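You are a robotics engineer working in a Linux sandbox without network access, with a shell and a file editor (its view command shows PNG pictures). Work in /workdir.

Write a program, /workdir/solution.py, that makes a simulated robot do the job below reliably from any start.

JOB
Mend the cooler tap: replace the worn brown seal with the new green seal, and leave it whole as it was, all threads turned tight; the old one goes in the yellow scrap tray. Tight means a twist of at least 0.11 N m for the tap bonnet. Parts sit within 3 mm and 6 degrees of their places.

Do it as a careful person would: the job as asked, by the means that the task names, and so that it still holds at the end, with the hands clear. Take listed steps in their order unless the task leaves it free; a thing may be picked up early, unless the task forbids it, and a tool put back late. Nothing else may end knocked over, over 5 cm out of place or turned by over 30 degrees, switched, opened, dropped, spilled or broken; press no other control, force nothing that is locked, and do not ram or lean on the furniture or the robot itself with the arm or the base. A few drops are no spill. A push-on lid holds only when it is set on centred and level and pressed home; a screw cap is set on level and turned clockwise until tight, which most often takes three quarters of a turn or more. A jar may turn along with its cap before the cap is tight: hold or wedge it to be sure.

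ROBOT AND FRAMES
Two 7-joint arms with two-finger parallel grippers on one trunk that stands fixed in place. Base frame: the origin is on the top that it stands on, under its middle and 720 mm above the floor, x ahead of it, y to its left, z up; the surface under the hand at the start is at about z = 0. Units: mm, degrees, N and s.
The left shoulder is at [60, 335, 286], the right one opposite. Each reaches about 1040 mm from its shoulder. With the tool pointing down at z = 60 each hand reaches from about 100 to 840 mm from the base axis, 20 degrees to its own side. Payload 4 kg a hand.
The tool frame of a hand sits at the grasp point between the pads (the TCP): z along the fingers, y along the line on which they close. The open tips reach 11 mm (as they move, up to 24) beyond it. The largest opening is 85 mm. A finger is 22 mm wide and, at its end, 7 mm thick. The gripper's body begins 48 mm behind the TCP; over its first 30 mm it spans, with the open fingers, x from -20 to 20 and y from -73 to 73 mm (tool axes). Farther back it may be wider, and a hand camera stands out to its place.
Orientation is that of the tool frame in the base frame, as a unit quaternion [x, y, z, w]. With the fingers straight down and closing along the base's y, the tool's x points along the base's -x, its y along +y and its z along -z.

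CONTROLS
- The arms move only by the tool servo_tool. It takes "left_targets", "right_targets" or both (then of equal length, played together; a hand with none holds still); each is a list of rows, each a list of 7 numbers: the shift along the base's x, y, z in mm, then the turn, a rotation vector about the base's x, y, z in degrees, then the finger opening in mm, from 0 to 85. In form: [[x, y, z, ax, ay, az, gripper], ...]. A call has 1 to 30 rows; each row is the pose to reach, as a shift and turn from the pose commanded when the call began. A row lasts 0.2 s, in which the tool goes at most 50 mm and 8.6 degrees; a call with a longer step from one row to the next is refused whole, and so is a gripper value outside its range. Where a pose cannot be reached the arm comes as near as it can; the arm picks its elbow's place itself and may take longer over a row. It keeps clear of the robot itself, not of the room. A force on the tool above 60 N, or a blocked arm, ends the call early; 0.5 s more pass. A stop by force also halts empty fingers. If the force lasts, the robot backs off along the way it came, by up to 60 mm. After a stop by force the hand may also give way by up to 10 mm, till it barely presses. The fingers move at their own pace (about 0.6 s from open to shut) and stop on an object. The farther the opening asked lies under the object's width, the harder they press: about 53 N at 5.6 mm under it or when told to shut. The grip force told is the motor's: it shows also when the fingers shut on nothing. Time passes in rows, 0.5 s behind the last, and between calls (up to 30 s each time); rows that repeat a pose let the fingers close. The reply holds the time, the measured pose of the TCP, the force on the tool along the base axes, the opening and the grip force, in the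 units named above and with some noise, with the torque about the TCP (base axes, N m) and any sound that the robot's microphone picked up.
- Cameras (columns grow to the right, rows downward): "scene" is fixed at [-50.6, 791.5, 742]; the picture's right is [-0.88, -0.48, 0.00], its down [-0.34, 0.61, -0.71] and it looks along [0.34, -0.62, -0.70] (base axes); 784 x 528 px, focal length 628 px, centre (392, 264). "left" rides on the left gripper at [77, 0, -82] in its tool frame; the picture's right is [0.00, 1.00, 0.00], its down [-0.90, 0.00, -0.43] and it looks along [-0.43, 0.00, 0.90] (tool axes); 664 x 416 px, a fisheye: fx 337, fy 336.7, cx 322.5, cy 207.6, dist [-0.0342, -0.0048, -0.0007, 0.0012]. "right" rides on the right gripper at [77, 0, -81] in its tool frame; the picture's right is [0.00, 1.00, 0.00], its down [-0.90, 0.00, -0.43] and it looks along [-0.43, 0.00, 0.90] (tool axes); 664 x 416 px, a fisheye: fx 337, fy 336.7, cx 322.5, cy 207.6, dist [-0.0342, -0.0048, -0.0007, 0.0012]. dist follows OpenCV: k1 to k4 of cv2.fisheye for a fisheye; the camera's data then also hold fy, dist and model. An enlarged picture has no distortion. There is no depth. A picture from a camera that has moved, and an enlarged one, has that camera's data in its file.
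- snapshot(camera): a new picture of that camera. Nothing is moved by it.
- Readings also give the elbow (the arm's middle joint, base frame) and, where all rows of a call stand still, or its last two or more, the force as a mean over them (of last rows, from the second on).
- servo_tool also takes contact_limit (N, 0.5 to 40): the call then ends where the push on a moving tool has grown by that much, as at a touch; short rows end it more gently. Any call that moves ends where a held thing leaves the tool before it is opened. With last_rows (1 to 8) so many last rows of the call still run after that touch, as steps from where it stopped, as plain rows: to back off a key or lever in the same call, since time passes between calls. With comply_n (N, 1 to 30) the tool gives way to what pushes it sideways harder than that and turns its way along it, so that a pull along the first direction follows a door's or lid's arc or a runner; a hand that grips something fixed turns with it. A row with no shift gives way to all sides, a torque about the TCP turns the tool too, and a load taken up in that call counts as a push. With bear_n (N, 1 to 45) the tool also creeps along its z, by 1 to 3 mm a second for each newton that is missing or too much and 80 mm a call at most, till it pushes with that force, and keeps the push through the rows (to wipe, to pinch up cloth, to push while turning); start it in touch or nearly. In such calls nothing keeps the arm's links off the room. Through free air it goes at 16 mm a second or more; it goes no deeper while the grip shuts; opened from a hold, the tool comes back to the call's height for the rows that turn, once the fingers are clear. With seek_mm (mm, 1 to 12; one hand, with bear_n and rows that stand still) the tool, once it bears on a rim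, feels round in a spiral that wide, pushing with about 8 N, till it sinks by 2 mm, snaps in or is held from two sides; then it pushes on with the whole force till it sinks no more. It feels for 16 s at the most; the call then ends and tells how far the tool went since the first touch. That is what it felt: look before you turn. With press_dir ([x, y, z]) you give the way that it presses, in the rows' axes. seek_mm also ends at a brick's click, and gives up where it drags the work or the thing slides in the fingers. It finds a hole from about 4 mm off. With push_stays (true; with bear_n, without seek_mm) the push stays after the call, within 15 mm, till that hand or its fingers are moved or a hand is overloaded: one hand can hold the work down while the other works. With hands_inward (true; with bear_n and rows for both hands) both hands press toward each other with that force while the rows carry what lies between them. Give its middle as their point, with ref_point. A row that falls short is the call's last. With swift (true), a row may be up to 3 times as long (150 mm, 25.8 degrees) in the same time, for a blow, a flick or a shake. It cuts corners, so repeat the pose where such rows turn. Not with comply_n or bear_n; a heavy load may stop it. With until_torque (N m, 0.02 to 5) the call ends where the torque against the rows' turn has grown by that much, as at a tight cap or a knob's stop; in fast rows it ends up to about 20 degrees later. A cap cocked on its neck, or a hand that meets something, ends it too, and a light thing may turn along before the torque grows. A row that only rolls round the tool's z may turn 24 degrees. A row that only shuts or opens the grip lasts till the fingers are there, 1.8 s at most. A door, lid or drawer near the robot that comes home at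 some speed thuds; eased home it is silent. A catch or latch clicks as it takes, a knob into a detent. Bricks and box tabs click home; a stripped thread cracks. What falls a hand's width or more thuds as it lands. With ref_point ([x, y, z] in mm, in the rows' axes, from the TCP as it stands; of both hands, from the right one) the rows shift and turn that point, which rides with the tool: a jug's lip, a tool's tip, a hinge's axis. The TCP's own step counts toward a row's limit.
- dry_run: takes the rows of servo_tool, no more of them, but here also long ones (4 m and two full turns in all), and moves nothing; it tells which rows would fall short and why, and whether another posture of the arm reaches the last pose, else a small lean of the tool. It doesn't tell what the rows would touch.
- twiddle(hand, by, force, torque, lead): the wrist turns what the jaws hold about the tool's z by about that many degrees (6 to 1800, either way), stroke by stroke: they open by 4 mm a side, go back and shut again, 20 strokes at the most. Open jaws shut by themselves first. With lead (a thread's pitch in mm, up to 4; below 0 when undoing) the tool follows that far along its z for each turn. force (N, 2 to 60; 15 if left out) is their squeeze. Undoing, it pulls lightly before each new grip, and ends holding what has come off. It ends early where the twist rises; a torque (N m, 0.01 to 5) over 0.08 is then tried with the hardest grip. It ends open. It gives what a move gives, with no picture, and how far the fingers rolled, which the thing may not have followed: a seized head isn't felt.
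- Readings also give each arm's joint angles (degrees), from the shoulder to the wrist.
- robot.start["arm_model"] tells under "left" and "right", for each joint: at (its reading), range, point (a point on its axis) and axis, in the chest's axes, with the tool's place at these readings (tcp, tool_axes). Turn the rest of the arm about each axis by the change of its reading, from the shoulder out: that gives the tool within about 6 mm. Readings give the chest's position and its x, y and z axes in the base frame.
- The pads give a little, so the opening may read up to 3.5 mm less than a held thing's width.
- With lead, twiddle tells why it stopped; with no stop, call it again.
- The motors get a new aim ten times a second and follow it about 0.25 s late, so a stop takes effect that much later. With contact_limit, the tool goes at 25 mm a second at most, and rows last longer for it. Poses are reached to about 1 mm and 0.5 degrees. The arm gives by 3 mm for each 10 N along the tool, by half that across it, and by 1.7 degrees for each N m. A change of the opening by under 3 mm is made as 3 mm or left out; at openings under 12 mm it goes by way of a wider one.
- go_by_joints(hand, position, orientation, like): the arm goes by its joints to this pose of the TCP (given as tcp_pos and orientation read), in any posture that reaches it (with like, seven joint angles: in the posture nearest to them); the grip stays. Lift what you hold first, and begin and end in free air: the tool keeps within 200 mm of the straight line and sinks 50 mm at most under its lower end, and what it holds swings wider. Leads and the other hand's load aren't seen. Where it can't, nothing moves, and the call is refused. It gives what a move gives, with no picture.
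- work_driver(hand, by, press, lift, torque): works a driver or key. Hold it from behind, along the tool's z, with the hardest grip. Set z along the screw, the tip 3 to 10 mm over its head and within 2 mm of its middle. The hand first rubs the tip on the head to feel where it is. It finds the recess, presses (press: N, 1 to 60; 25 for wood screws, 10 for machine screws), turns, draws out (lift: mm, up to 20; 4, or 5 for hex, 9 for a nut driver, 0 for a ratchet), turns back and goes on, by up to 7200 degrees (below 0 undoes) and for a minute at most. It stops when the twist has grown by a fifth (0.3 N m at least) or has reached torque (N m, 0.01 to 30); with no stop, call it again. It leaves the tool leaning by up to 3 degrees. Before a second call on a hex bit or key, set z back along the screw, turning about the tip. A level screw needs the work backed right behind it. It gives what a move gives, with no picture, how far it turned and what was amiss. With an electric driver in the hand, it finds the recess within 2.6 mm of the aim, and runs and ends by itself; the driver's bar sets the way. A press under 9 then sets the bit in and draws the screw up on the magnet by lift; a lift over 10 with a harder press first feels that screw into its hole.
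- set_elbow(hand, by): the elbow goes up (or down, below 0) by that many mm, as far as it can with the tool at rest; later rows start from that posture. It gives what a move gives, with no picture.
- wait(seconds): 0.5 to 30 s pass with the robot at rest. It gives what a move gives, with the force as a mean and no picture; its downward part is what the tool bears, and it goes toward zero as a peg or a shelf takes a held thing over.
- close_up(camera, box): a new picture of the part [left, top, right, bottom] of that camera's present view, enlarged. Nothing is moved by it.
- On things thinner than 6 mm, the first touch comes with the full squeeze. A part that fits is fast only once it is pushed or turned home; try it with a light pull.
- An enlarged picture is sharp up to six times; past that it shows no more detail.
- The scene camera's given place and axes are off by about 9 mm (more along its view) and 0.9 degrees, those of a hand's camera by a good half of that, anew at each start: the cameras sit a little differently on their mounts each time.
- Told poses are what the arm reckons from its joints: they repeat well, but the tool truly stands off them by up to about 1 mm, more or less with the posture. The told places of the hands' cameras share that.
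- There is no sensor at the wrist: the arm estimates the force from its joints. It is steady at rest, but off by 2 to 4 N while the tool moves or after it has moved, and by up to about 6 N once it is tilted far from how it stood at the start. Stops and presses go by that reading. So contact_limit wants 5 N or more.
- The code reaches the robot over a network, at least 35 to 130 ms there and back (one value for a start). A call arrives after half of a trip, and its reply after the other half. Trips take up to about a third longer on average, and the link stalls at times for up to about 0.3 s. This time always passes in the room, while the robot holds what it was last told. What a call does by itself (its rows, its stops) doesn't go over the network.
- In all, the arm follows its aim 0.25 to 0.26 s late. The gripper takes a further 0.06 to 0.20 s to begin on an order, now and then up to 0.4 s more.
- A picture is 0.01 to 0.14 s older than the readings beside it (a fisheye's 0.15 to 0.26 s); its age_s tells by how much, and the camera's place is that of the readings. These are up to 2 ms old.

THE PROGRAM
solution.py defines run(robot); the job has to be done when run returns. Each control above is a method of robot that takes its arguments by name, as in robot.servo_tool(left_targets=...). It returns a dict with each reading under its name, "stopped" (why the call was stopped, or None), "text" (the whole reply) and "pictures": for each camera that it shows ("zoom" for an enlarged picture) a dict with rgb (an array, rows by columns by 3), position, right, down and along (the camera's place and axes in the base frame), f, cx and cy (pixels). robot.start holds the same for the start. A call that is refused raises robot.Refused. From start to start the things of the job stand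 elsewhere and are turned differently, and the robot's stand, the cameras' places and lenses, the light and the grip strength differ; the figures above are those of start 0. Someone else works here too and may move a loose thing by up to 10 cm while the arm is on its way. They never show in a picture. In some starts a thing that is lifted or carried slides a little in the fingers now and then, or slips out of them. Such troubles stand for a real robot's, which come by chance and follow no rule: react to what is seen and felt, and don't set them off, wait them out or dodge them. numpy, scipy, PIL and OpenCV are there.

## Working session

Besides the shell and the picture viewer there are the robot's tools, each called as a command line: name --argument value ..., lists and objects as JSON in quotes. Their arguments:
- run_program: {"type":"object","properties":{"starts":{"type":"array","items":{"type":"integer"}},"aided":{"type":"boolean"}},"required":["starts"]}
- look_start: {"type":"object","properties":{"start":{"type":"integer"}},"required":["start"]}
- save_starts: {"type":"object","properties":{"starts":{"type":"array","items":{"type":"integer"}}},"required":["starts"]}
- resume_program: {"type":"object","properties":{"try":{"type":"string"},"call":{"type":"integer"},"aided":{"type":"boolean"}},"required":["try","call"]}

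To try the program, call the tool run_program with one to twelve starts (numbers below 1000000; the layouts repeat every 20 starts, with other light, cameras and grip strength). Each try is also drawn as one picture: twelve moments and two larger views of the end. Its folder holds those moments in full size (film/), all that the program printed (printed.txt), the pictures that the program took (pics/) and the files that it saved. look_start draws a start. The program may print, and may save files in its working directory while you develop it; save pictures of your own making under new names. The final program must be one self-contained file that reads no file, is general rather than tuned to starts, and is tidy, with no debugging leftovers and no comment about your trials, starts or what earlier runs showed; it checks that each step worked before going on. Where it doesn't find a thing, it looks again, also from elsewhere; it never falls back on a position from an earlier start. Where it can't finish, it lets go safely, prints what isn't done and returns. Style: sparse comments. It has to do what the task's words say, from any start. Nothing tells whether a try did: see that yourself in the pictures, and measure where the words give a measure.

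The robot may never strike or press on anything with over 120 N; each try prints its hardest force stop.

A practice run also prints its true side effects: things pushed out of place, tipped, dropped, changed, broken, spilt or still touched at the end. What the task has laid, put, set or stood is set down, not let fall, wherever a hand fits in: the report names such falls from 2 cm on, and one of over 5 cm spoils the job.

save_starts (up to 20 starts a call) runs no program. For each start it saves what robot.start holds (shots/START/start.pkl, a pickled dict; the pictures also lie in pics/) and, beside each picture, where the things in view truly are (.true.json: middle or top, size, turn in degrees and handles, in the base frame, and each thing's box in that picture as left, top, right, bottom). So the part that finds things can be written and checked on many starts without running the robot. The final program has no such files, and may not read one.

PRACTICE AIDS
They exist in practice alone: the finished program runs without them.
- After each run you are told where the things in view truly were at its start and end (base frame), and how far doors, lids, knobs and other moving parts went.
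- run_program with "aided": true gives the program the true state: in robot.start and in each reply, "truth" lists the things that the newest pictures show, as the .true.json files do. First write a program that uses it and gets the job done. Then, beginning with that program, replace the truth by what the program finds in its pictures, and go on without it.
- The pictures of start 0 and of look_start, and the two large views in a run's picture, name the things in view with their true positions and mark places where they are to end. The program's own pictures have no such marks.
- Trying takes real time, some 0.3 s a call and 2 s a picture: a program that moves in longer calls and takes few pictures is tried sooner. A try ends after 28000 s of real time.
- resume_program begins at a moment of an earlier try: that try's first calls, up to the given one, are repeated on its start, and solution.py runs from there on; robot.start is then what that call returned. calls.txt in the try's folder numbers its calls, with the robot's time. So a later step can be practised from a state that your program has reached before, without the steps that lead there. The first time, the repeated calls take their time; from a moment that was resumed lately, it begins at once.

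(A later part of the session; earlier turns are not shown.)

View /workdir/runs/048_start58/film.png

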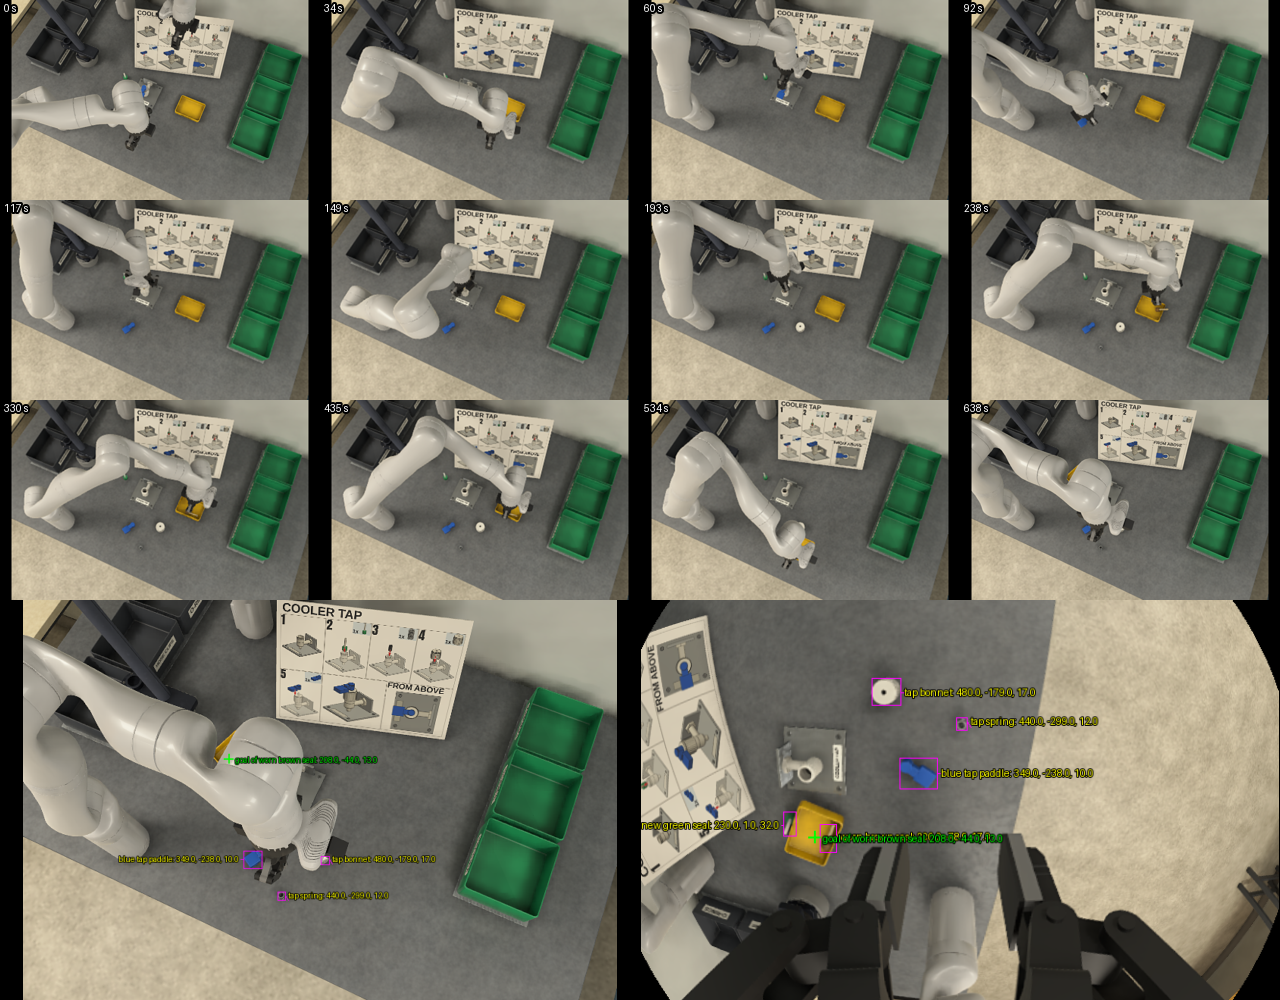

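```bash
cd /workdir; for s in 51 52 72; do echo == $s; sed -n '/done: take the spring/,/done: scrap/p' runs/048_start$s/printed.txt | grep -v '^ *$' | grep -v "fit judge" | cut -c1-200 | head -40; done; echo == 56;  sed -n '/done: put the new seal/,/done: put the spring/p' runs/048_start56/printed.txt | grep -v "fit " | cut -c1-190 | head -70
```

```text
== 51
done: take the spring out
[  230 #144] fit measure_axis RIM 1 1 p [350.  -61.6   0. ] yaw -90.0 tilt 0 score 0.4 err [ -0.    0.4 -11. ] 0.0 0 cpu 0.1 log 7
[  245 #155] fit fit_tray TRAY 1 45 p [570.8 -41.4   0. ] yaw -1.2 tilt 0 score 0.62 err [ 0.8  0.6 -0.5] 0.0 0 cpu 1.6 log 8
[  248 #157] servo_tool {} right [570.1, -41.1, 149.2] F [-0.2, -0.2, 1.2] Tz -0.11 w 28.7 [34 45 10 69 -8 66  6] PROVOKED: the held thing left the tool thud 
a part slipped out of the fingers; trying again
[  259 #169] fit fit_tray TRAY 1 45 p [570.3 -39.9   0. ] yaw 0.4 tilt 0 score 0.65 err [ 0.3  2.1 -0.5] 0.0 0 cpu 1.5 log 13
[  275 #184] fit inspect SEAL 3 73 p [564.  -46.1  14.5] yaw -144.3 tilt 90 score 0.49 err [0.2 1.1 0.5] -54.0 90 cpu 3.5 log 14
[  275 #184] search -> None right [554.3 -50.6 144. ] -89 0  | worn brown seal [539.0, -65.0, 14.0] tilt 90 yaw -54.0
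[  281 #188] fit fit_tray TRAY 1 45 p [570.5 -41.5   0. ] yaw 0.0 tilt 0 score 0.67 err [ 0.5  0.5 -0.5] 0.0 0 cpu 1.5 log 15
[  281 #188] pick -> False right [570.2 -40.3 190.1] -90 0  | 
[  281 #188] pick -> False right [570.2 -40.3 190.1] -90 0  | 
[  281 #188] pick -> False right [570.2 -40.3 190.1] -90 0  | 
[  291 #193] fit track SEAL 1 5 p [564.3 -46.3  14.5] yaw -144.5 tilt 90 score 0.51 err [0.4 1.  0.5] -54.0 90 cpu 0.7 log 16
[  291 #193] fit track SEAL 1 73 p [564.2 -46.2  14.5] yaw -144.4 tilt 90 score 0.52 err [0.4 1.1 0.5] -54.0 90 cpu 1.1 log 17
[  298 #197] fit track SEAL 1 5 p [564.5 -46.6  14.5] yaw -144.5 tilt 90 score 0.53 err [0.7 0.7 0.5] -54.0 90 cpu 0.8 log 18
[  298 #197] fit track SEAL 1 73 p [564.5 -46.6  14.5] yaw -144.4 tilt 90 score 0.53 err [0.7 0.7 0.5] -54.0 90 cpu 1.1 log 19
[  310 #203] pick -> True right [556.4 -52.  149.9] 6 0 TIGHT | worn brown seal [541.0, -63.0, 133.0] tilt 90 yaw -54.0
[  312 #207] fit fit_tray TRAY 1 45 p [569.6 -41.3   0. ] yaw -179.1 tilt 0 score 0.64 err [ 0.6  1.7 -0.5] 1.0 0 cpu 1.5 log 20
[  321 #211] servo_tool {'contact_limit': 7} right [594.7, -34.7, 31.2] F [-1.0, -1.9, 0.7] Tz -0.01 w 17.2 [ 35  57  13  68 -13  56  -5] stopped in row 14 (right hand): TOUCH  
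[  324 #213] set_down -> True right [594.2 -35.5 150.1] -14 0  | worn brown seal [576.0, -40.0, 14.0] tilt 90 yaw -74.0
[  326 #217] fit fit_tray TRAY 1 45 p [570.  -41.3   0. ] yaw 0.8 tilt 0 score 0.68 err [ 0.   1.7 -0.5] 1.0 0 cpu 1.6 log 21
[  326 #218] fit track SEAL 1 5 p [605.5 -30.8  14.5] yaw -164.0 tilt 90 score 0.5 err [0.2 0.7 0.5] -74.0 90 cpu 0.8 log 22
[  326 #218] fit track SEAL 1 73 p [605.5 -30.8  14.5] yaw -163.8 tilt 90 score 0.5 err [0.2 0.7 0.5] -74.0 90 cpu 1.1 log 23
done: scrap the worn seal
== 52
done: take the spring out
[  268 #170] fit measure_axis RIM 1 1 p [350.7 -61.4   0. ] yaw -90.4 tilt 0 score 0.41 err [  1.7   0.6 -11. ] -1.0 0 cpu 0.2 log 36
[  282 #180] fit fit_tray TRAY 1 45 p [571.2 -40.4   0. ] yaw 0.4 tilt 0 score 0.63 err [ 1.2  1.6 -0.5] 0.0 0 cpu 1.7 log 37
[  286 #182] servo_tool {} right [572.1, -40.6, 149.6] F [-0.4, -1.0, 0.9] Tz 0.08 w 28.9 [32 45  6 68 -5 68  4] PROVOKED: the held thing left the tool  
a part slipped out of the fingers; trying again
[  296 #193] fit fit_tray TRAY 1 45 p [570.9 -41.5   0. ] yaw 0.1 tilt 0 score 0.64 err [ 0.9  0.5 -0.5] 0.0 0 cpu 1.8 log 40
[  312 #208] fit inspect SEAL 3 73 p [567.9 -46.4  14.5] yaw -141.9 tilt 90 score 0.24 err [ 0.9  0.8 -6.5] -47.0 75 cpu 3.2 log 41
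[  312 #208] fit inspect SEAL 3 240 p [566.8 -47.3  13.7] yaw -143.9 tilt 75 score 0.44 err [0.7 0.4 0.7] -47.0 75 cpu 21.6 log 42
[  312 #208] search -> None right [556.7 -54.9 147.2] 91 0  | worn brown seal [543.0, -66.0, 21.0] tilt 75 yaw -47.0
[  340 #212] fit fit_tray TRAY 1 45 p [571.8 -41.5   0. ] yaw -179.9 tilt 0 score 0.62 err [ 1.8  0.5 -0.5] 0.0 0 cpu 1.5 log 43
[  340 #212] pick -> False right [570.6 -42.4 189.5] 90 0  | 
[  340 #212] pick -> False right [570.6 -42.4 189.5] 90 0  | 
[  340 #212] pick -> False right [570.6 -42.4 189.5] 90 0  | 
[  348 #217] fit track SEAL 1 5 p [567.  -47.2  13.7] yaw -143.9 tilt 75 score 0.53 err [1.  0.5 0.7] -47.0 75 cpu 0.6 log 44
[  348 #217] fit track SEAL 1 73 p [564.4 -48.5  18.7] yaw 41.6 tilt 101 score 0.41 err [-0.9 -2.4 -8.1] -47.0 75 cpu 0.9 log 45
[  356 #221] fit track SEAL 1 5 p [567.  -46.9  13.7] yaw -143.7 tilt 75 score 0.52 err [1.  0.7 0.7] -47.0 75 cpu 0.6 log 46
[  356 #221] fit track SEAL 1 73 p [564.8 -47.9  18.7] yaw 42.6 tilt 101 score 0.45 err [-0.2 -2.2 -8.1] -47.0 75 cpu 0.7 log 47
[  365 #225] pick -> True right [559.9 -52.8 150.1] 28 0 TIGHT | worn brown seal [544.0, -67.0, 138.0] tilt 74 yaw -46.0
[  367 #229] fit fit_tray TRAY 1 45 p [570.4 -41.9   0. ] yaw 0.2 tilt 0 score 0.63 err [ 0.4  0.1 -0.5] 0.0 0 cpu 1.5 log 48
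[  376 #233] servo_tool {'contact_limit': 7} right [595.3, -36.6, 33.5] F [-0.2, -0.1, 2.0] Tz -0.05 w 19.6 [31 56  5 68 -5 56  4] stopped in row 14 (right hand): TOUCH  
[  379 #235] set_down -> True right [593.6 -36.7 150.6] 1 0  | worn brown seal [571.0, -49.0, 14.0] tilt 90 yaw -77.0
[  382 #239] fit fit_tray TRAY 1 45 p [571.7 -41.5   0. ] yaw -0.1 tilt 0 score 0.65 err [ 0.7  0.5 -0.5] 0.0 0 cpu 1.6 log 49
[  382 #240] fit track SEAL 1 5 p [599.8 -41.2  14.1] yaw -170.7 tilt 75 score 0.37 err [-0.   1.9  8.1] -77.0 90 cpu 0.6 log 50
[  382 #240] fit track SEAL 1 73 p [601.7 -40.8  14.5] yaw -166.6 tilt 90 score 0.48 err [1.  1.1 0.5] -77.0 90 cpu 0.8 log 51
[  391 #249] fit fit_tray TRAY 1 45 p [571.5 -40.4   0. ] yaw -0.1 tilt 0 score 0.65 err [ 0.5  1.6 -0.5] 0.0 0 cpu 1.5 log 54
[  407 #264] fit inspect SEAL 3 73 p [601.5 -41.   14.5] yaw -166.9 tilt 90 score 0.46 err [0.8 1.1 0.5] -77.0 90 cpu 3.1 log 55
[  407 #264] search -> None right [591.7 -45.6 144.7] 91 0  | worn brown seal [571.0, -49.0, 14.0] tilt 90 yaw -77.0
[  413 #268] fit fit_tray TRAY 1 45 p [572.2 -41.6   0. ] yaw 0.3 tilt 0 score 0.63 err [ 1.2  0.4 -0.5] 0.0 0 cpu 1.4 log 56
done: scrap the worn seal
== 72
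done: take the spring out
[  216 #136] fit measure_axis RIM 1 1 p [349.1 -63.2   0. ] yaw -89.8 tilt 0 score 0.45 err [ -0.9  -1.2 -11. ] 0.0 0 cpu 0.1 log 7
[  230 #147] fit fit_tray TRAY 1 45 p [568.6 -43.4   0. ] yaw -179.7 tilt 0 score 0.63 err [-1.4 -1.4 -0.5] 0.0 0 cpu 1.5 log 8
[  234 #150] servo_tool {} right [568.9, -42.3, 82.1] F [0.9, -0.9, 0.3] Tz 0.2 w 28.9 [30 49  1 73 -1 58  1] PROVOKED: the held thing left the tool  
a part slipped out of the fingers; trying again
[  248 #162] fit fit_tray TRAY 1 45 p [569.1 -43.3   0. ] yaw 0.1 tilt 0 score 0.66 err [-0.9 -1.3 -0.5] 0.0 0 cpu 1.5 log 11
[  264 #177] fit inspect SEAL 3 73 p [568.9 -42.    4. ] yaw -2.2 tilt 0 score 0.54 err [-1.1 -1.  -0.5] -16.0 0 cpu 3.6 log 12
[  264 #177] search -> None right [569.  -41.3 144. ] -90 0  | worn brown seal [570.0, -41.0, 35.0] tilt 0 yaw -16.0
[  270 #181] fit fit_tray TRAY 1 45 p [568.2 -42.4   0. ] yaw 0.0 tilt 0 score 0.65 err [-1.8 -0.4 -0.5] 0.0 0 cpu 1.7 log 13
[  274 #186] fit track SEAL 1 5 p [568.4 -41.4   4. ] yaw 0.2 tilt 0 score 0.67 err [-1.6 -0.4 -0.5] -16.0 0 cpu 0.8 log 14
[  274 #186] fit track SEAL 1 73 p [568.4 -41.4   4. ] yaw 0.2 tilt 0 score 0.67 err [-1.6 -0.4 -0.5] -16.0 0 cpu 1.1 log 15
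[  280 #190] fit track SEAL 1 5 p [568.5 -41.4   4. ] yaw -10.6 tilt 0 score 0.64 err [-1.5 -0.4 -0.5] -16.0 0 cpu 0.8 log 16
[  280 #190] fit track SEAL 1 73 p [568.5 -41.4   4. ] yaw 0.8 tilt 0 score 0.64 err [-1.5 -0.4 -0.5] -16.0 0 cpu 1.1 log 17
[  292 #196] pick -> True right [568.2 -41.6 150.6] -90 0  | worn brown seal [569.0, -42.0, 127.0] tilt 1 yaw -16.0
[  294 #200] fit fit_tray TRAY 1 45 p [568.3 -42.7   0. ] yaw 0.0 tilt 0 score 0.63 err [-1.7 -0.7 -0.5] 0.0 0 cpu 1.6 log 18
[  302 #204] servo_tool {'contact_limit': 7} right [568.6, -42.6, 58.0] F [2.2, -1.6, 2.0] Tz 0.28 w 5.7 [ 40  52  20  75 -18  56 -77] stopped in row 13 (right hand): TOUCH  
[  305 #206] set_down -> True right [567.7 -42.4 150.1] -90 0  | worn brown seal [569.0, -43.0, 35.0] tilt 0 yaw -16.0
[  307 #210] fit fit_tray TRAY 1 45 p [569.4 -42.3   0. ] yaw -0.3 tilt 0 score 0.66 err [-1.6 -0.3 -0.5] 0.0 0 cpu 1.5 log 19
[  307 #211] fit track SEAL 1 5 p [567.8 -43.1   4. ] yaw 23.8 tilt 0 score 0.66 err [-1.2 -0.1 -0.5] -16.0 0 cpu 0.8 log 20
[  307 #211] fit track SEAL 1 73 p [567.6 -42.9   4. ] yaw 2.4 tilt 0 score 0.66 err [-1.4  0.1 -0.5] -16.0 0 cpu 1.0 log 21
done: scrap the worn seal
== 56
done: put the new seal in
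[  324 #201] servo_tool {} right [220.0, 59.6, 150.3] F [1.3, 1.3, 1.8] Tz -0.08 w 0.0 [ 58  26 -12 105   7  50   1] stopped in row 10 (right hand): the held thing left the tool  
a part slipped out of the fingers; trying again
[  326 #202] MOVED tap spring [286.0, -31.0, 12.0] [271.0, -46.0, 7.0] tilt 90 yaw -167.0
[  353 #228] search -> None right [269.3 -45.7 137.3] 97 0  | tap spring [271.0, -46.0, 7.0] tilt 90 yaw -167.0
[  353 #228] pick -> False right [269.3 -45.7 137.3] 97 0  | 
[  399 #244] pick -> True right [268.8 -44.9 150.3] 141 0  | tap spring [270.0, -45.0, 133.0] tilt 90 yaw -166.0
[  414 #250] servo_tool {'contact_limit': 7} right [219.2, 59.8, 24.9] F [0.4, 0.2, 2.9] Tz 0.12 w 24.0 [ 69  40   2 112  -1  29  98] stopped in row 13 (right hand): TOUCH  
[  418 #252] set_down -> True right [219.4  59.9 150. ] 97 0  | tap spring [221.0, 59.0, 7.0] tilt 90 yaw 164.0
[  998 #638] search -> None right [219.5  60.4 137.2] -128 0  | tap spring [221.0, 59.0, 7.0] tilt 90 yaw 164.0
[ 1043 #653] pick -> True right [229.6  89.5 149.9] 7 -28  | tap spring [227.0, 80.0, 129.0] tilt 90 yaw 165.0
[ 1052 #655] servo_tool {} right [591.8, -231.4, 151.9] F [0.4, -0.7, 0.6] Tz 0.3 w 36.8 [-38  71 -56  68  -4  74 106] PROVOKED: the held thing left the tool thud 
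a part slipped out of the fingers; trying again
[ 1082 #684] search -> None right [ 616.3 -367.1  142.4] -86 0  | tap spring [616.0, -362.0, 14.0] tilt 142 yaw 128.0
[ 1105 #699] servo_tool {} right [614.7, -366.4, 149.9] F [0.8, -0.5, 0.8] Tz -0.11 w 0.0 [  3  41  12  76  -9  64 -64] stopped in row 10 (right hand): the held thing left the tool  
a part slipped out of the fingers; trying again
[ 1128 #726] search -> None right [ 591.5 -355.9  137.7] 108 0  | tap spring [592.0, -356.0, 7.0] tilt 90 yaw 61.0
[ 1156 #739] pick -> True right [ 611.5 -367.7  150.5] -26 -20  | tap spring [605.0, -364.0, 131.0] tilt 90 yaw 60.0
[ 1162 #741] servo_tool {} right [600.3, -266.3, 150.1] F [0.3, -0.4, 0.9] Tz 0.1 w 36.8 [-52  66 -65  91   7  44  84] PROVOKED: the held thing left the tool thud 
a part slipped out of the fingers; trying again
[ 1165 #742] MOVED tap spring [581.0, -322.0, 17.0] [573.0, -337.0, 7.0] tilt 90 yaw 154.0
[ 1193 #771] search -> None right [ 573.2 -335.5  137.5] -119 0  | tap spring [573.0, -337.0, 7.0] tilt 90 yaw 154.0
[ 1221 #785] pick -> True right [ 592.3 -294.6  150. ] -120 46  | tap spring [587.0, -307.0, 131.0] tilt 89 yaw 152.0
[ 1234 #791] servo_tool {'contact_limit': 7} right [359.6, -298.1, 25.7] F [0.8, -0.4, 1.6] Tz 0.31 w 14.0 [-46  52 -20 124 -38  37 -23] stopped in row 12 (right hand): TOUCH  
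[ 1237 #793] set_down -> True right [ 359.8 -330.1  149.4] -90 -43  | tap spring [360.0, -280.0, 12.0] tilt 0 yaw 112.0
[ 1260 #820] search -> None right [ 358.7 -278.2  141.7] 95 0  | tap spring [360.0, -280.0, 12.0] tilt 0 yaw 112.0
[ 1271 #826] MOVED tap spring [360.0, -280.0, 12.0] [325.0, -328.0, 12.0] tilt 0 yaw 110.0
the spring is not as it was; trying again
[ 1295 #853] search -> None right [ 325.2 -327.5  142.1] -105 0  | tap spring [325.0, -328.0, 12.0] tilt 0 yaw 110.0
[ 1320 #868] pick -> True right [ 323.7 -327.2  150.5] -90 0  | tap spring [324.0, -327.0, 128.0] tilt 1 yaw 112.0
[ 1341 #879] servo_tool {'contact_limit': 7} right [350.5, -61.0, 90.8] F [0.8, -2.0, 3.3] Tz 0.09 w 14.0 [ 30  31 -18 113  14  38 -12] stopped in row 24 (right hand): TOUCH  
[ 1341 #879] insert -> [349.9 -61.5  92.4] right [350.5 -61.   90.8] 2 0  | tap spring [350.0, -61.0, 69.0] tilt 0 yaw -113.0
done: put the spring in
```

```bash
cd /workdir; for d in runs/029_* runs/030_* runs/031_* runs/032_*; do t=$(sed -n '/done: take the spring/,/done: scrap/p' $d/printed.txt | grep -E "PROVOKED|left the tool|pick -> True|set_down -> True|search ->" | sed -E 's/ F \[.*(PROVOKED|left the tool).*/ \1/; s/servo_tool \{\}//' | cut -c13-150); if echo "$t" | grep -qE "PROVOKED|left the"; then echo "== $d"; echo "$t" | head -8; fi; done | head -120; grep -l "slipped" runs/0{27,33,34,36,37,38,44}_*/printed.txt | while read f; do echo $f $(grep -B1 -m1 slipped $f | head -1); done
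```

```text
== runs/029_start40
  right [258.3, 79.0, 190.3] left the tool
 search -> None right [257.7  77.3 144.2] -94 0  | worn brown seal [258.0, 78.0, 35.0] tilt 0 yaw -111.0
 pick -> True right [257.6  77.7 150.3] -79 0  | worn brown seal [258.0, 78.0, 127.0] tilt 0 yaw -111.0
 set_down -> True right [257.1  78.8 150.6] -80 0  | worn brown seal [258.0, 79.0, 35.0] tilt 0 yaw -111.0
== runs/029_start50
  left [182.9, -132.5, 150.5] left the tool
 search -> None left [ 183.9 -134.3  144.3] 90 0  | worn brown seal [184.0, -135.0, 35.0] tilt 0 yaw -113.0
 pick -> True left [ 184.2 -135.2  149.5] 60 0  | worn brown seal [185.0, -135.0, 126.0] tilt 0 yaw -113.0
 set_down -> True left [ 181.1 -130.5  150. ] 60 0  | worn brown seal [183.0, -132.0, 35.0] tilt 0 yaw -112.0
== runs/029_start51
  right [568.3, -46.9, 190.1] left the tool
 search -> None right [568.6 -46.1 143.5] 91 0  | worn brown seal [568.0, -47.0, 35.0] tilt 0 yaw -14.0
 pick -> True right [568.6 -46.3 150.6] 61 0  | worn brown seal [568.0, -47.0, 128.0] tilt 1 yaw -15.0
  right [570.0, -41.8, 75.5] left the tool
 search -> None right [568.7 -43.  143.8] -120 0  | worn brown seal [569.0, -44.0, 35.0] tilt 0 yaw -10.0
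 pick -> True right [568.5 -43.3 150.2] -90 0  | worn brown seal [569.0, -45.0, 127.0] tilt 0 yaw -10.0
 set_down -> True right [569.8 -41.2 150. ] -89 0  | worn brown seal [571.0, -41.0, 35.0] tilt 0 yaw -9.0
== runs/029_start57
 set_down -> True right [380.4 201.4 150.3] 1 0  | worn brown seal [380.0, 200.0, 31.0] tilt 0 yaw -105.0
 pick -> True right [367.9 208.  150.5] 90 -15  | worn brown seal [371.0, 207.0, 128.0] tilt 0 yaw -103.0
  right [231.6, -112.9, 170.3] left the tool
 search -> None right [220.4 -71.2 143.1] -118 0  | worn brown seal [216.0, -50.0, 10.0] tilt 90 yaw -169.0
 pick -> True left [218.6 -69.7 148.1] -10 0  | worn brown seal [216.0, -52.0, 130.0] tilt 90 yaw -169.0
 set_down -> True left [ 208.6 -245.1  150.2] -15 0  | worn brown seal [209.0, -228.0, 14.0] tilt 90 yaw 180.0
== runs/030_start40
  right [257.3, 79.0, 190.5] left the tool
 search -> None right [255.   70.9 144.1] -94 0  | worn brown seal [256.0, 72.0, 35.0] tilt 0 yaw -114.0
 pick -> True right [254.9  71.3 150.3] -79 0  | worn brown seal [256.0, 71.0, 127.0] tilt 1 yaw -113.0
 set_down -> True right [256.5  79.4 150.5] -79 0  | worn brown seal [258.0, 80.0, 35.0] tilt 0 yaw -113.0
== runs/030_start50
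  left [183.0, -131.7, 150.1] left the tool
 search -> None left [ 186.3 -142.2  146.9] 90 0  | worn brown seal [198.0, -161.0, 22.0] tilt 73 yaw -144.0
 pick -> True left [ 182.2 -129.   150.8] 10 15  | worn brown seal [192.0, -151.0, 140.0] tilt 73 yaw -144.0
 set_down -> True left [194.4 -92.5 150.3] -33 15  | worn brown seal [183.0, -132.0, 14.0] tilt 90 yaw 165.0
== runs/030_start52
  right [569.4, -41.9, 189.0] left the tool
 search -> None right [531.4 -61.5 144.7] 90 0  | worn brown seal [550.0, -58.0, 14.0] tilt 90 yaw 96.0
 pick -> True right [558.  -57.4 150.1] -5 0 TIGHT | worn brown seal [551.0, -61.0, 134.0] tilt 90 yaw 114.0
 set_down -> True right [571.4 -41.5 149.8] 0 0  | worn brown seal [565.0, -45.0, 14.0] tilt 90 yaw 120.0
== runs/030_start59
  right [309.0, 81.3, 76.8] left the tool
 search -> None right [313.6 101.2 144.7] 90 0  | worn brown seal [321.0, 118.0, 22.0] tilt 72 yaw -145.0
 pick -> True left [313.9 103.6 149.7] -45 0 TIGHT | worn brown seal [321.0, 119.0, 138.0] tilt 72 yaw -143.0
 set_down -> True left [300.1  55.5 150.3] -41 0  | worn brown seal [309.0, 77.0, 14.0] tilt 90 yaw 160.0
== runs/030_start61
  right [203.7, -221.1, 190.2] left the tool
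 search -> None right [ 204.4 -220.9  203.5] 128 0  | worn brown seal [205.0, -220.0, 35.0] tilt 0 yaw -130.0
 pick -> True right [ 219.5 -217.   150. ] -20 -15  | worn brown seal [216.0, -218.0, 128.0] tilt 0 yaw -130.0
 set_down -> True right [ 221.9 -216.4  150. ] -20 -15  | worn brown seal [208.0, -220.0, 35.0] tilt 0 yaw -130.0
== runs/030_start62
  right [567.2, -42.3, 189.8] left the tool
 search -> None right [570.9 -42.5 143.7] 91 0  | worn brown seal [350.0, -62.0, 71.0] tilt 0 yaw 0.0
 pick -> True right [571.5 -42.7 150. ] 76 0  | worn brown seal [350.0, -62.0, 71.0] tilt 0 yaw 0.0
 set_down -> True right [568.4 -41.8 149.8] 76 0  | worn brown seal [350.0, -62.0, 71.0] tilt 0 yaw 0.0
== runs/031_start65
  right [307.3, 78.8, 149.8] left the tool
 search -> None right [307.3  79.8 144.5] 91 0  | worn brown seal [308.0, 81.0, 35.0] tilt 0 yaw -113.0
 pick -> True right [308.5  80.1 149.9] 91 0  | worn brown seal [308.0, 81.0, 127.0] tilt 0 yaw -114.0
 set_down -> True right [307.4  80.4 149.9] 91 0  | worn brown seal [308.0, 79.0, 35.0] tilt 0 yaw -113.0
== runs/031_start66
  right [302.0, 151.6, 176.7] left the tool
 search -> None right [297.1 192.2 139.8] -95 0  | worn brown seal [296.0, 193.0, 31.0] tilt 0 yaw -104.0
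 pick -> True right [295.9 191.6 150.8] -80 0  | worn brown seal [296.0, 192.0, 128.0] tilt 0 yaw -103.0
 set_down -> True right [307.9  80.2 150.2] -74 0  | worn brown seal [308.0, 81.0, 35.0] tilt 0 yaw -104.0
== runs/031_start67
  left [200.0, -79.4, 150.3] left the tool
 search -> None left [ 199.3 -142.9  140.6] -121 0  | worn brown seal [193.0, -162.0, 10.0] tilt 90 yaw 158.0
 pick -> True right [ 206.3 -129.9  150. ] 14 -15  | worn brown seal [198.0, -152.0, 133.0] tilt 90 yaw 156.0
  right [253.5, -508.5, 161.1] left the tool
 search -> None right [ 293.6 -492.2  142.5] 95 0  | worn brown seal [314.0, -495.0, 10.0] tilt 90 yaw 77.0
 pick -> True right [ 321.7 -497.   150.7] 20 0  | worn brown seal [314.0, -495.0, 134.0] tilt 90 yaw 77.0
 set_down -> True right [ 259.6 -572.4  150. ] 20 0  | worn brown seal [253.0, -567.0, 14.0] tilt 90 yaw 60.0
== runs/031_start71
  right [535.8, -72.5, 189.8] left the tool
 search -> None right [461.8 -71.1 139.5] 87 0  | worn brown seal [463.0, -70.0, 31.0] tilt 0 yaw -1.0
 pick -> True right [461.8 -70.6 150. ] 57 0  | worn brown seal [463.0, -70.0, 126.0] tilt 0 yaw -1.0
 set_down -> True right [568.4 -42.5 150.7] 61 0  | worn brown seal [570.0, -42.0, 35.0] tilt 0 yaw -1.0
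== runs/031_start73
  right [571.2, -43.8, 189.3] left the tool
 search -> None right [536.2 -67.3 147. ] 91 0  | worn brown seal [523.0, -74.0, 24.0] tilt 67 yaw -43.0
 pick -> True left [479.3 -97.8 148.2] 75 45  | worn brown seal [505.0, -83.0, 131.0] tilt 67 yaw -52.0
 set_down -> True left [541.5 -57.6 149.8] 69 45  | worn brown seal [595.0, -41.0, 14.0] tilt 90 yaw -65.0
== runs/032_start75
  right [308.1, 80.0, 81.4] left the tool
 search -> None right [307.   80.5 143.2] 91 0  | worn brown seal [307.0, 81.0, 35.0] tilt 0 yaw -110.0
 pick -> True right [308.   81.1 150.3] 91 0  | worn brown seal [308.0, 81.0, 127.0] tilt 0 yaw -110.0
 set_down -> True right [306.5  80.5 150.5] 91 0  | worn brown seal [308.0, 80.0, 35.0] tilt 0 yaw -111.0
== runs/032_start76
  right [570.3, -41.0, 82.9] left the tool
 search -> None right [569.4 -42.3 144. ] 91 0  | worn brown seal [569.0, -42.0, 35.0] tilt 0 yaw -13.0
 pick -> True right [570.3 -41.8 149.7] 75 0  | worn brown seal [570.0, -41.0, 126.0] tilt 0 yaw -14.0
 set_down -> True right [573.  -43.4 150. ] 76 0  | worn brown seal [572.0, -41.0, 35.0] tilt 0 yaw -14.0
== runs/032_start78
  right [568.7, -43.4, 81.4] left the tool
 search -> None right [569.  -43.5 143. ] 90 0  | worn brown seal [570.0, -43.0, 35.0] tilt 0 yaw -15.0
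 pick -> True right [569.8 -42.6 150.7] 76 0  | worn brown seal [570.0, -43.0, 128.0] tilt 0 yaw -14.0
  right [568.9, -43.1, 150.3] left the tool
 search -> None right [570.7 -42.8 143.8] -104 0  | worn brown seal [572.0, -43.0, 35.0] tilt 0 yaw -23.0
 pick -> True right [571.4 -42.7 150.3] -89 0  | worn brown seal [572.0, -43.0, 127.0] tilt 0 yaw -23.0
 set_down -> True right [569.3 -43.2 150. ] -90 0  | worn brown seal [569.0, -43.0, 35.0] tilt 0 yaw -23.0
runs/027_start205/printed.txt done: find the tap
runs/033_start214/printed.txt done: unscrew the bonnet
runs/034_start235/printed.txt done: screw the bonnet tight
runs/036_start244/printed.txt done: scrap the worn seal
runs/037_start246/printed.txt done: unscrew the bonnet
runs/038_start259/printed.txt done: find the tray and the new seal
runs/038_start260/printed.txt done: screw the bonnet tight
runs/038_start263/printed.txt done: put the new seal in
runs/038_start287/printed.txt done: find the tray and the new seal
runs/044_start271/printed.txt done: scrap the worn seal
runs/044_start273/printed.txt done: unscrew the bonnet
runs/044_start274/printed.txt the place for the spring is not free; trying again
```

```bash
cd /workdir; awk '/\[  418 #252\]/,/\[  998 #638\] search/' runs/048_start56/printed.txt | cut -c1-170 | head -70; cat ex/lg.py | head -40
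```

```text
[  418 #252] set_down -> True right [219.4  59.9 150. ] 97 0  | tap spring [221.0, 59.0, 7.0] tilt 90 yaw 164.0
[  420 #256] fit judge SPRING 1 19 p [380.3 -25.2  11.5] yaw 70.0 tilt 90 score 0.31 err [163.4 -73.    4.5] 164.0 90 cpu 0.3 log 54
[  420 #256] fit judge SPRING 1 19 p [296.2   2.2   4. ] yaw 0.0 tilt 0 score 0.19 err [ 75.2 -56.8   9. ] 164.0 90 cpu 0.2 log 55
[  420 #256] fit judge SPRING 1 19 p [303.7 203.2   7.5] yaw 70.0 tilt 90 score 0.16 err [ 86.8 155.5   0.5] 164.0 90 cpu 0.3 log 56
[  420 #256] fit judge SPRING 1 19 p [ 33.6 -60.2   0. ] yaw 0.0 tilt 0 score 0.45 err [-187.4 -119.2    5. ] 164.0 90 cpu 0.2 log 58
[  420 #256] fit judge SPRING 1 19 p [302.6 203.8   7.5] yaw 60.0 tilt 90 score 0.16 err [ 87.6 155.2   0.5] 164.0 90 cpu 0.2 log 59
[  420 #256] fit judge SPRING 1 19 p [219.3  61.4   0. ] yaw 0.0 tilt 0 score 0.21 err [-1.7  2.4  5. ] 164.0 90 cpu 0.2 log 60
[  420 #256] fit judge SPRING 1 19 p [254.  246.5   0. ] yaw 0.0 tilt 0 score 0.26 err [ 33.  187.5   5. ] 164.0 90 cpu 0.2 log 61
[  420 #256] fit judge SPRING 1 19 p [279.5 268.3   7.5] yaw 150.0 tilt 90 score 0.29 err [ 48.1 215.3   0.5] 164.0 90 cpu 0.2 log 62
[  420 #256] fit judge SPRING 1 19 p [387.8 -27.7   7.5] yaw 70.0 tilt 90 score 0.3 err [170.9 -75.4   0.5] 164.0 90 cpu 0.2 log 63
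[  420 #256] fit judge SPRING 1 19 p [382.8 -14.4  11.5] yaw 80.0 tilt 90 score 0.28 err [163.9 -61.5   4.5] 164.0 90 cpu 0.2 log 64
[  420 #256] fit judge SPRING 1 19 p [306.3 339.    7.5] yaw 160.0 tilt 90 score 0.26 err [ 74.  284.1   0.5] 164.0 90 cpu 0.2 log 65
[  420 #256] fit judge SPRING 1 19 p [302.2 327.9   7.5] yaw 160.0 tilt 90 score 0.26 err [ 69.9 273.    0.5] 164.0 90 cpu 0.2 log 67
[  420 #256] fit judge SPRING 1 19 p [279.5 268.4   7.5] yaw 150.0 tilt 90 score 0.29 err [ 48.1 215.4   0.5] 164.0 90 cpu 0.2 log 68
[  420 #256] fit judge SPRING 1 19 p [189.1 -72.4   0. ] yaw 0.0 tilt 0 score 0.32 err [ -31.9 -131.4    5. ] 164.0 90 cpu 0.2 log 69
[  420 #256] fit judge SPRING 1 19 p [289.3   2.1  11.5] yaw 0.0 tilt 90 score 0.17 err [ 80.3 -56.9   4.5] 164.0 90 cpu 0.2 log 72
[  420 #256] fit judge SPRING 1 19 p [325.  387.9   7.5] yaw 160.0 tilt 90 score 0.29 err [ 92.8 333.    0.5] 164.0 90 cpu 0.2 log 73
[  420 #257] fit judge SPRING 1 19 p [ 33.9 -60.2   0. ] yaw 0.0 tilt 0 score 0.38 err [-187.1 -119.2    5. ] 164.0 90 cpu 0.2 log 75
[  420 #258] fit judge SPRING 1 19 p [179.5 -62.9   7.5] yaw 10.0 tilt 90 score 0.2 err [ -29.7 -119.8    0.5] 164.0 90 cpu 0.3 log 76
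[  420 #259] fit judge SPRING 1 19 p [398.4 -30.9  11.5] yaw 70.0 tilt 90 score 0.23 err [181.5 -78.6   4.5] 164.0 90 cpu 0.3 log 77
[  420 #260] fit judge SPRING 1 19 p [396.6 -30.3  11.5] yaw 70.0 tilt 90 score 0.23 err [179.7 -78.    4.5] 164.0 90 cpu 0.3 log 78
[  420 #262] fit judge SPRING 1 19 p [275.1 255.6   7.5] yaw 160.0 tilt 90 score 0.18 err [ 42.8 200.7   0.5] 164.0 90 cpu 0.3 log 80
[  445 #278] fit inspect SPRING 3 19 p [ 33.9 -60.2   0. ] yaw -10.7 tilt 0 score 0.0 err [-187.1 -119.2    5. ] 164.0 90 cpu 0.6 log 81
[  445 #278] fit inspect SPRING 3 140 p [-28.7 -59.    9. ] yaw -27.3 tilt 52 score 0.0 err [-241.  -122.     9.3] 164.0 90 cpu 6.3 log 82
[  456 #282] fit judge SPRING 1 19 p [309.   4.   4.] yaw 0.0 tilt 0 score 0.36 err [ 88. -55.   9.] 164.0 90 cpu 0.2 log 83
[  456 #282] fit judge SPRING 1 19 p [272.4 220.3   7.5] yaw 60.0 tilt 90 score 0.23 err [ 57.4 171.7   0.5] 164.0 90 cpu 0.2 log 85
[  456 #282] fit judge SPRING 1 19 p [ 377.6 -106.2   11.5] yaw 100.0 tilt 90 score 0.17 err [ 154.5 -153.4    4.5] 164.0 90 cpu 0.2 log 86
[  456 #282] fit judge SPRING 1 19 p [403.6   0.9   4. ] yaw 0.0 tilt 0 score 0.21 err [182.6 -58.1   9. ] 164.0 90 cpu 0.2 log 89
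[  456 #282] fit judge SPRING 1 19 p [342.7 190.1   7.5] yaw 50.0 tilt 90 score 0.2 err [129.4 140.3   0.5] 164.0 90 cpu 0.2 log 90
[  456 #282] fit judge SPRING 1 19 p [402.  -90.9   4. ] yaw 0.0 tilt 0 score 0.2 err [ 181.  -149.9    9. ] 164.0 90 cpu 0.2 log 91
[  456 #282] fit judge SPRING 1 19 p [409.8 167.3   7.5] yaw 60.0 tilt 90 score 0.17 err [194.8 118.7   0.5] 164.0 90 cpu 0.2 log 92
[  456 #282] fit judge SPRING 1 19 p [272.4 220.3   7.5] yaw 60.0 tilt 90 score 0.23 err [ 57.4 171.7   0.5] 164.0 90 cpu 0.2 log 93
[  456 #282] fit judge SPRING 1 19 p [248.6 228.1   7.5] yaw 50.0 tilt 90 score 0.22 err [ 35.3 178.2   0.5] 164.0 90 cpu 0.2 log 96
[  456 #282] fit judge SPRING 1 19 p [404.7 167.5   7.5] yaw 80.0 tilt 90 score 0.17 err [185.8 120.3   0.5] 164.0 90 cpu 0.2 log 97
[  456 #282] fit judge SPRING 1 19 p [401.6 -91.4   0. ] yaw 0.0 tilt 0 score 0.26 err [ 180.6 -150.4    5. ] 164.0 90 cpu 0.2 log 100
[  456 #282] fit judge SPRING 1 19 p [308.6   3.4   0. ] yaw 0.0 tilt 0 score 0.32 err [ 87.6 -55.6   5. ] 164.0 90 cpu 0.2 log 102
[  456 #283] fit judge SPRING 1 19 p [309.1   4.2   4. ] yaw 0.0 tilt 0 score 0.32 err [ 88.1 -54.8   9. ] 164.0 90 cpu 0.3 log 104
[  456 #284] fit judge SPRING 1 19 p [309.3   4.4   4. ] yaw 0.0 tilt 0 score 0.33 err [ 88.3 -54.6   9. ] 164.0 90 cpu 0.3 log 105
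[  477 #304] fit inspect SPRING 3 19 p [305.3  -3.7  11.5] yaw 94.9 tilt 90 score 0.09 err [ 83.3 -50.7   4.5] 164.0 90 cpu 2.5 log 110
[  477 #304] fit inspect SPRING 3 140 p [304.2  10.4   4.8] yaw 17.3 tilt 91 score 0.16 err [ 83.4 -60.6  -2.5] 164.0 90 cpu 13.7 log 111
[  498 #308] fit judge SPRING 1 19 p [289.9 199.6   7.5] yaw 60.0 tilt 90 score 0.17 err [ 74.9 151.    0.5] 164.0 90 cpu 0.3 log 112
[  498 #308] fit judge SPRING 1 19 p [317.8 189.7   7.5] yaw 60.0 tilt 90 score 0.15 err [102.8 141.1   0.5] 164.0 90 cpu 0.2 log 113
[  498 #308] fit judge SPRING 1 19 p [-78.6  94.9   7.5] yaw 160.0 tilt 90 score 0.16 err [-310.9   40.     0.5] 164.0 90 cpu 0.2 log 115
[  498 #308] fit judge SPRING 1 19 p [278.9 267.9   7.5] yaw 150.0 tilt 90 score 0.26 err [ 47.5 214.9   0.5] 164.0 90 cpu 0.2 log 116
[  498 #308] fit judge SPRING 1 19 p [271.3 247.4   7.5] yaw 150.0 tilt 90 score 0.3 err [ 39.9 194.4   0.5] 164.0 90 cpu 0.2 log 117
[  498 #308] fit judge SPRING 1 19 p [ 60.4 -30.8   7.5] yaw 170.0 tilt 90 score 0.23 err [-172.4  -87.8    0.5] 164.0 90 cpu 0.2 log 118
[  498 #308] fit judge SPRING 1 19 p [366.3 171.8   7.5] yaw 60.0 tilt 90 score 0.16 err [151.3 123.2   0.5] 164.0 90 cpu 0.2 log 119
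[  498 #308] fit judge SPRING 1 19 p [188.9 -79.7   7.5] yaw 40.0 tilt 90 score 0.21 err [ -22.9 -130.9    0.5] 164.0 90 cpu 0.2 log 121
[  498 #308] fit judge SPRING 1 19 p [39.7  7.4  7.5] yaw 70.0 tilt 90 score 0.19 err [-177.2  -40.4    0.5] 164.0 90 cpu 0.2 log 124
[  498 #308] fit judge SPRING 1 19 p [193.1 -73.3   0. ] yaw 0.0 tilt 0 score 0.3 err [ -27.9 -132.3    5. ] 164.0 90 cpu 0.2 log 125
[  498 #308] fit judge SPRING 1 19 p [315.1 184.5   7.5] yaw 60.0 tilt 90 score 0.16 err [100.1 135.9   0.5] 164.0 90 cpu 0.2 log 127
[  498 #310] fit judge SPRING 1 19 p [269.3 243.9   7.5] yaw 150.0 tilt 90 score 0.17 err [ 37.9 190.9   0.5] 164.0 90 cpu 0.3 log 129
[  498 #311] fit judge SPRING 1 19 p [274.4 255.3   7.5] yaw 160.0 tilt 90 score 0.16 err [ 42.1 200.4   0.5] 164.0 90 cpu 0.3 log 130
[  498 #312] fit judge SPRING 1 19 p [ 36.4 -27.9   7.5] yaw 0.0 tilt 90 score 0.18 err [-172.6  -86.9    0.5] 164.0 90 cpu 0.4 log 131
[  521 #330] fit inspect SPRING 3 19 p [401.1 -13.3  11.5] yaw 90.4 tilt 90 score 0.04 err [180.1 -60.3   4.5] 164.0 90 cpu 2.4 log 134
[  521 #330] fit inspect SPRING 3 140 p [401.4 -14.1   3.4] yaw 39.6 tilt 83 score 0.09 err [180.3 -61.2  -2.2] 164.0 90 cpu 12.3 log 135
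[  540 #334] fit judge SPRING 1 19 p [ 293.1 -116.8   11.5] yaw 70.0 tilt 90 score 0.18 err [  76.2 -164.5    4.5] 164.0 90 cpu 0.3 log 136
[  540 #334] fit judge SPRING 1 19 p [231.2  59.2   7.5] yaw 170.0 tilt 90 score 0.18 err [-1.6  2.3  0.5] 164.0 90 cpu 0.3 log 137
[  540 #334] fit judge SPRING 1 19 p [313.6  -7.5  11.5] yaw 170.0 tilt 90 score 0.23 err [ 80.7 -64.4   4.5] 164.0 90 cpu 0.3 log 138
[  540 #334] fit judge SPRING 1 19 p [275.1 219.9   7.5] yaw 60.0 tilt 90 score 0.31 err [ 60.1 171.3   0.5] 164.0 90 cpu 0.3 log 139
[  540 #334] fit judge SPRING 1 19 p [403.7 170.4   7.5] yaw 70.0 tilt 90 score 0.28 err [186.8 122.6   0.5] 164.0 90 cpu 0.3 log 140
[  540 #334] fit judge SPRING 1 19 p [388.3 176.1   7.5] yaw 70.0 tilt 90 score 0.26 err [171.4 128.3   0.5] 164.0 90 cpu 0.3 log 141
[  540 #334] fit judge SPRING 1 19 p [226.1 250.5   7.5] yaw 10.0 tilt 90 score 0.18 err [ 16.9 193.6   0.5] 164.0 90 cpu 0.3 log 143
[  540 #334] fit judge SPRING 1 19 p [218.7 -50.4   0. ] yaw 0.0 tilt 0 score 0.16 err [  -2.3 -109.4    5. ] 164.0 90 cpu 0.2 log 144
[  540 #334] fit judge SPRING 1 19 p [314.5 204.3   7.5] yaw 70.0 tilt 90 score 0.26 err [ 97.6 156.6   0.5] 164.0 90 cpu 0.3 log 145
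[  540 #334] fit judge SPRING 1 19 p [260.3 225.3   7.5] yaw 60.0 tilt 90 score 0.27 err [ 45.3 176.7   0.5] 164.0 90 cpu 0.3 log 146
[  540 #334] fit judge SPRING 1 19 p [ 324.  -113.9   11.5] yaw 90.0 tilt 90 score 0.24 err [ 103.  -160.9    4.5] 164.0 90 cpu 0.2 log 147
[  540 #334] fit judge SPRING 1 19 p [322.4  -2.5   7.5] yaw 110.0 tilt 90 score 0.16 err [ 97.3 -50.2   0.5] 164.0 90 cpu 0.3 log 149
[  540 #334] fit judge SPRING 1 19 p [311.1 -16.   11.5] yaw 170.0 tilt 90 score 0.24 err [ 78.2 -72.9   4.5] 164.0 90 cpu 0.3 log 151
[  540 #334] fit judge SPRING 1 19 p [ 299.  -102.1   11.5] yaw 90.0 tilt 90 score 0.15 err [  78.  -149.1    4.5] 164.0 90 cpu 0.3 log 152
import sys,pickle,glob,time; sys.path.insert(0,'/workdir')
import core
from core import *
np.set_printoptions(suppress=True,precision=1,linewidth=200)
_L={}
def log(run):
    if run not in _L: _L.clear(); _L[run]=pickle.load(open(glob.glob(f'/workdir/runs/{run}/log.pkl')[0],'rb'))
    return _L[run]
def view(e):
    c=e['cam']; pic=dict(rgb=cv2.imdecode(e['jpg'],1),position=c['p'],right=c['R'][:,0],down=c['R'][:,1],along=c['R'][:,2],f=c['focal'][0],fy=c['focal'][1],cx=c['centre'][0]+.5,cy=c['centre'][1]+.5,dist=c['dist'],model='fisheye' if c['dist'] is not None else None)
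    return View(pic,grey=c['grey'],hand=Body(hand_shape(e['hand'][2]),*e['hand'][:2]))
def others(e): return [Body(getattr(core,n),p,R) for n,p,R in e['others']]
def draw(v,bodies,oth=(),txt='',size=490,col=(0,0,255),crop=None):
    im=(v.rgb-3).astype(np.uint8)[...,::-1].copy()
    if crop is not None:
        c=v.project(np.array(crop[0],float)); h=v.focal[0]*crop[1]/length(crop[0]-v.p); o=c-h; k=size/(2*h)
    else: o=np.zeros(2); k=size/max(v.size)
    im=cv2.warpAffine(im,np.array([[k,0,-k*o[0]],[0,k,-k*o[1]]]),(size,size),flags=cv2.INTER_LINEAR)
    for b in bodies:
        P=b.world(b.shape.edges(b.local(v.p),1.5)[0]); ok=v.shows(P)
        for q in oth: ok&=~q.hides(P,v.p)
        for u in (v.project(P[ok])-o)*k: cv2.circle(im,tuple(np.round(u*16).astype(int)),12,col,-1,cv2.LINE_AA,4)
    cv2.putText(im,txt,(3,14),0,.5,(0,255,255),1); return im
def sheet(ims,cols=4,out='/workdir/m0.png'):
    while len(ims)%cols: ims.append(ims[0]*0)
    cv2.imwrite(out,np.vstack([np.hstack(ims[i:i+cols]) for i in range(0,len(ims),cols)]))
if __name__=='__main__':
    ims=[]
    for a in sys.argv[1:]:
        run,idx=a.split(':')
        for i in map(int,idx.split(',')):
            e=log(run)[i]; b=Body(getattr(core,e['shape']),*e['body']); h=b.shape.hull
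            ims.append(draw(view(e),[b],others(e),f"{run} {i} {e['fn']} {e['shape']} {e['score']:.2f}",crop=(b.world((h.min(0)+h.max(0))/2),48) if e['shape']!='TRAY' else None))
    sheet(ims)
```

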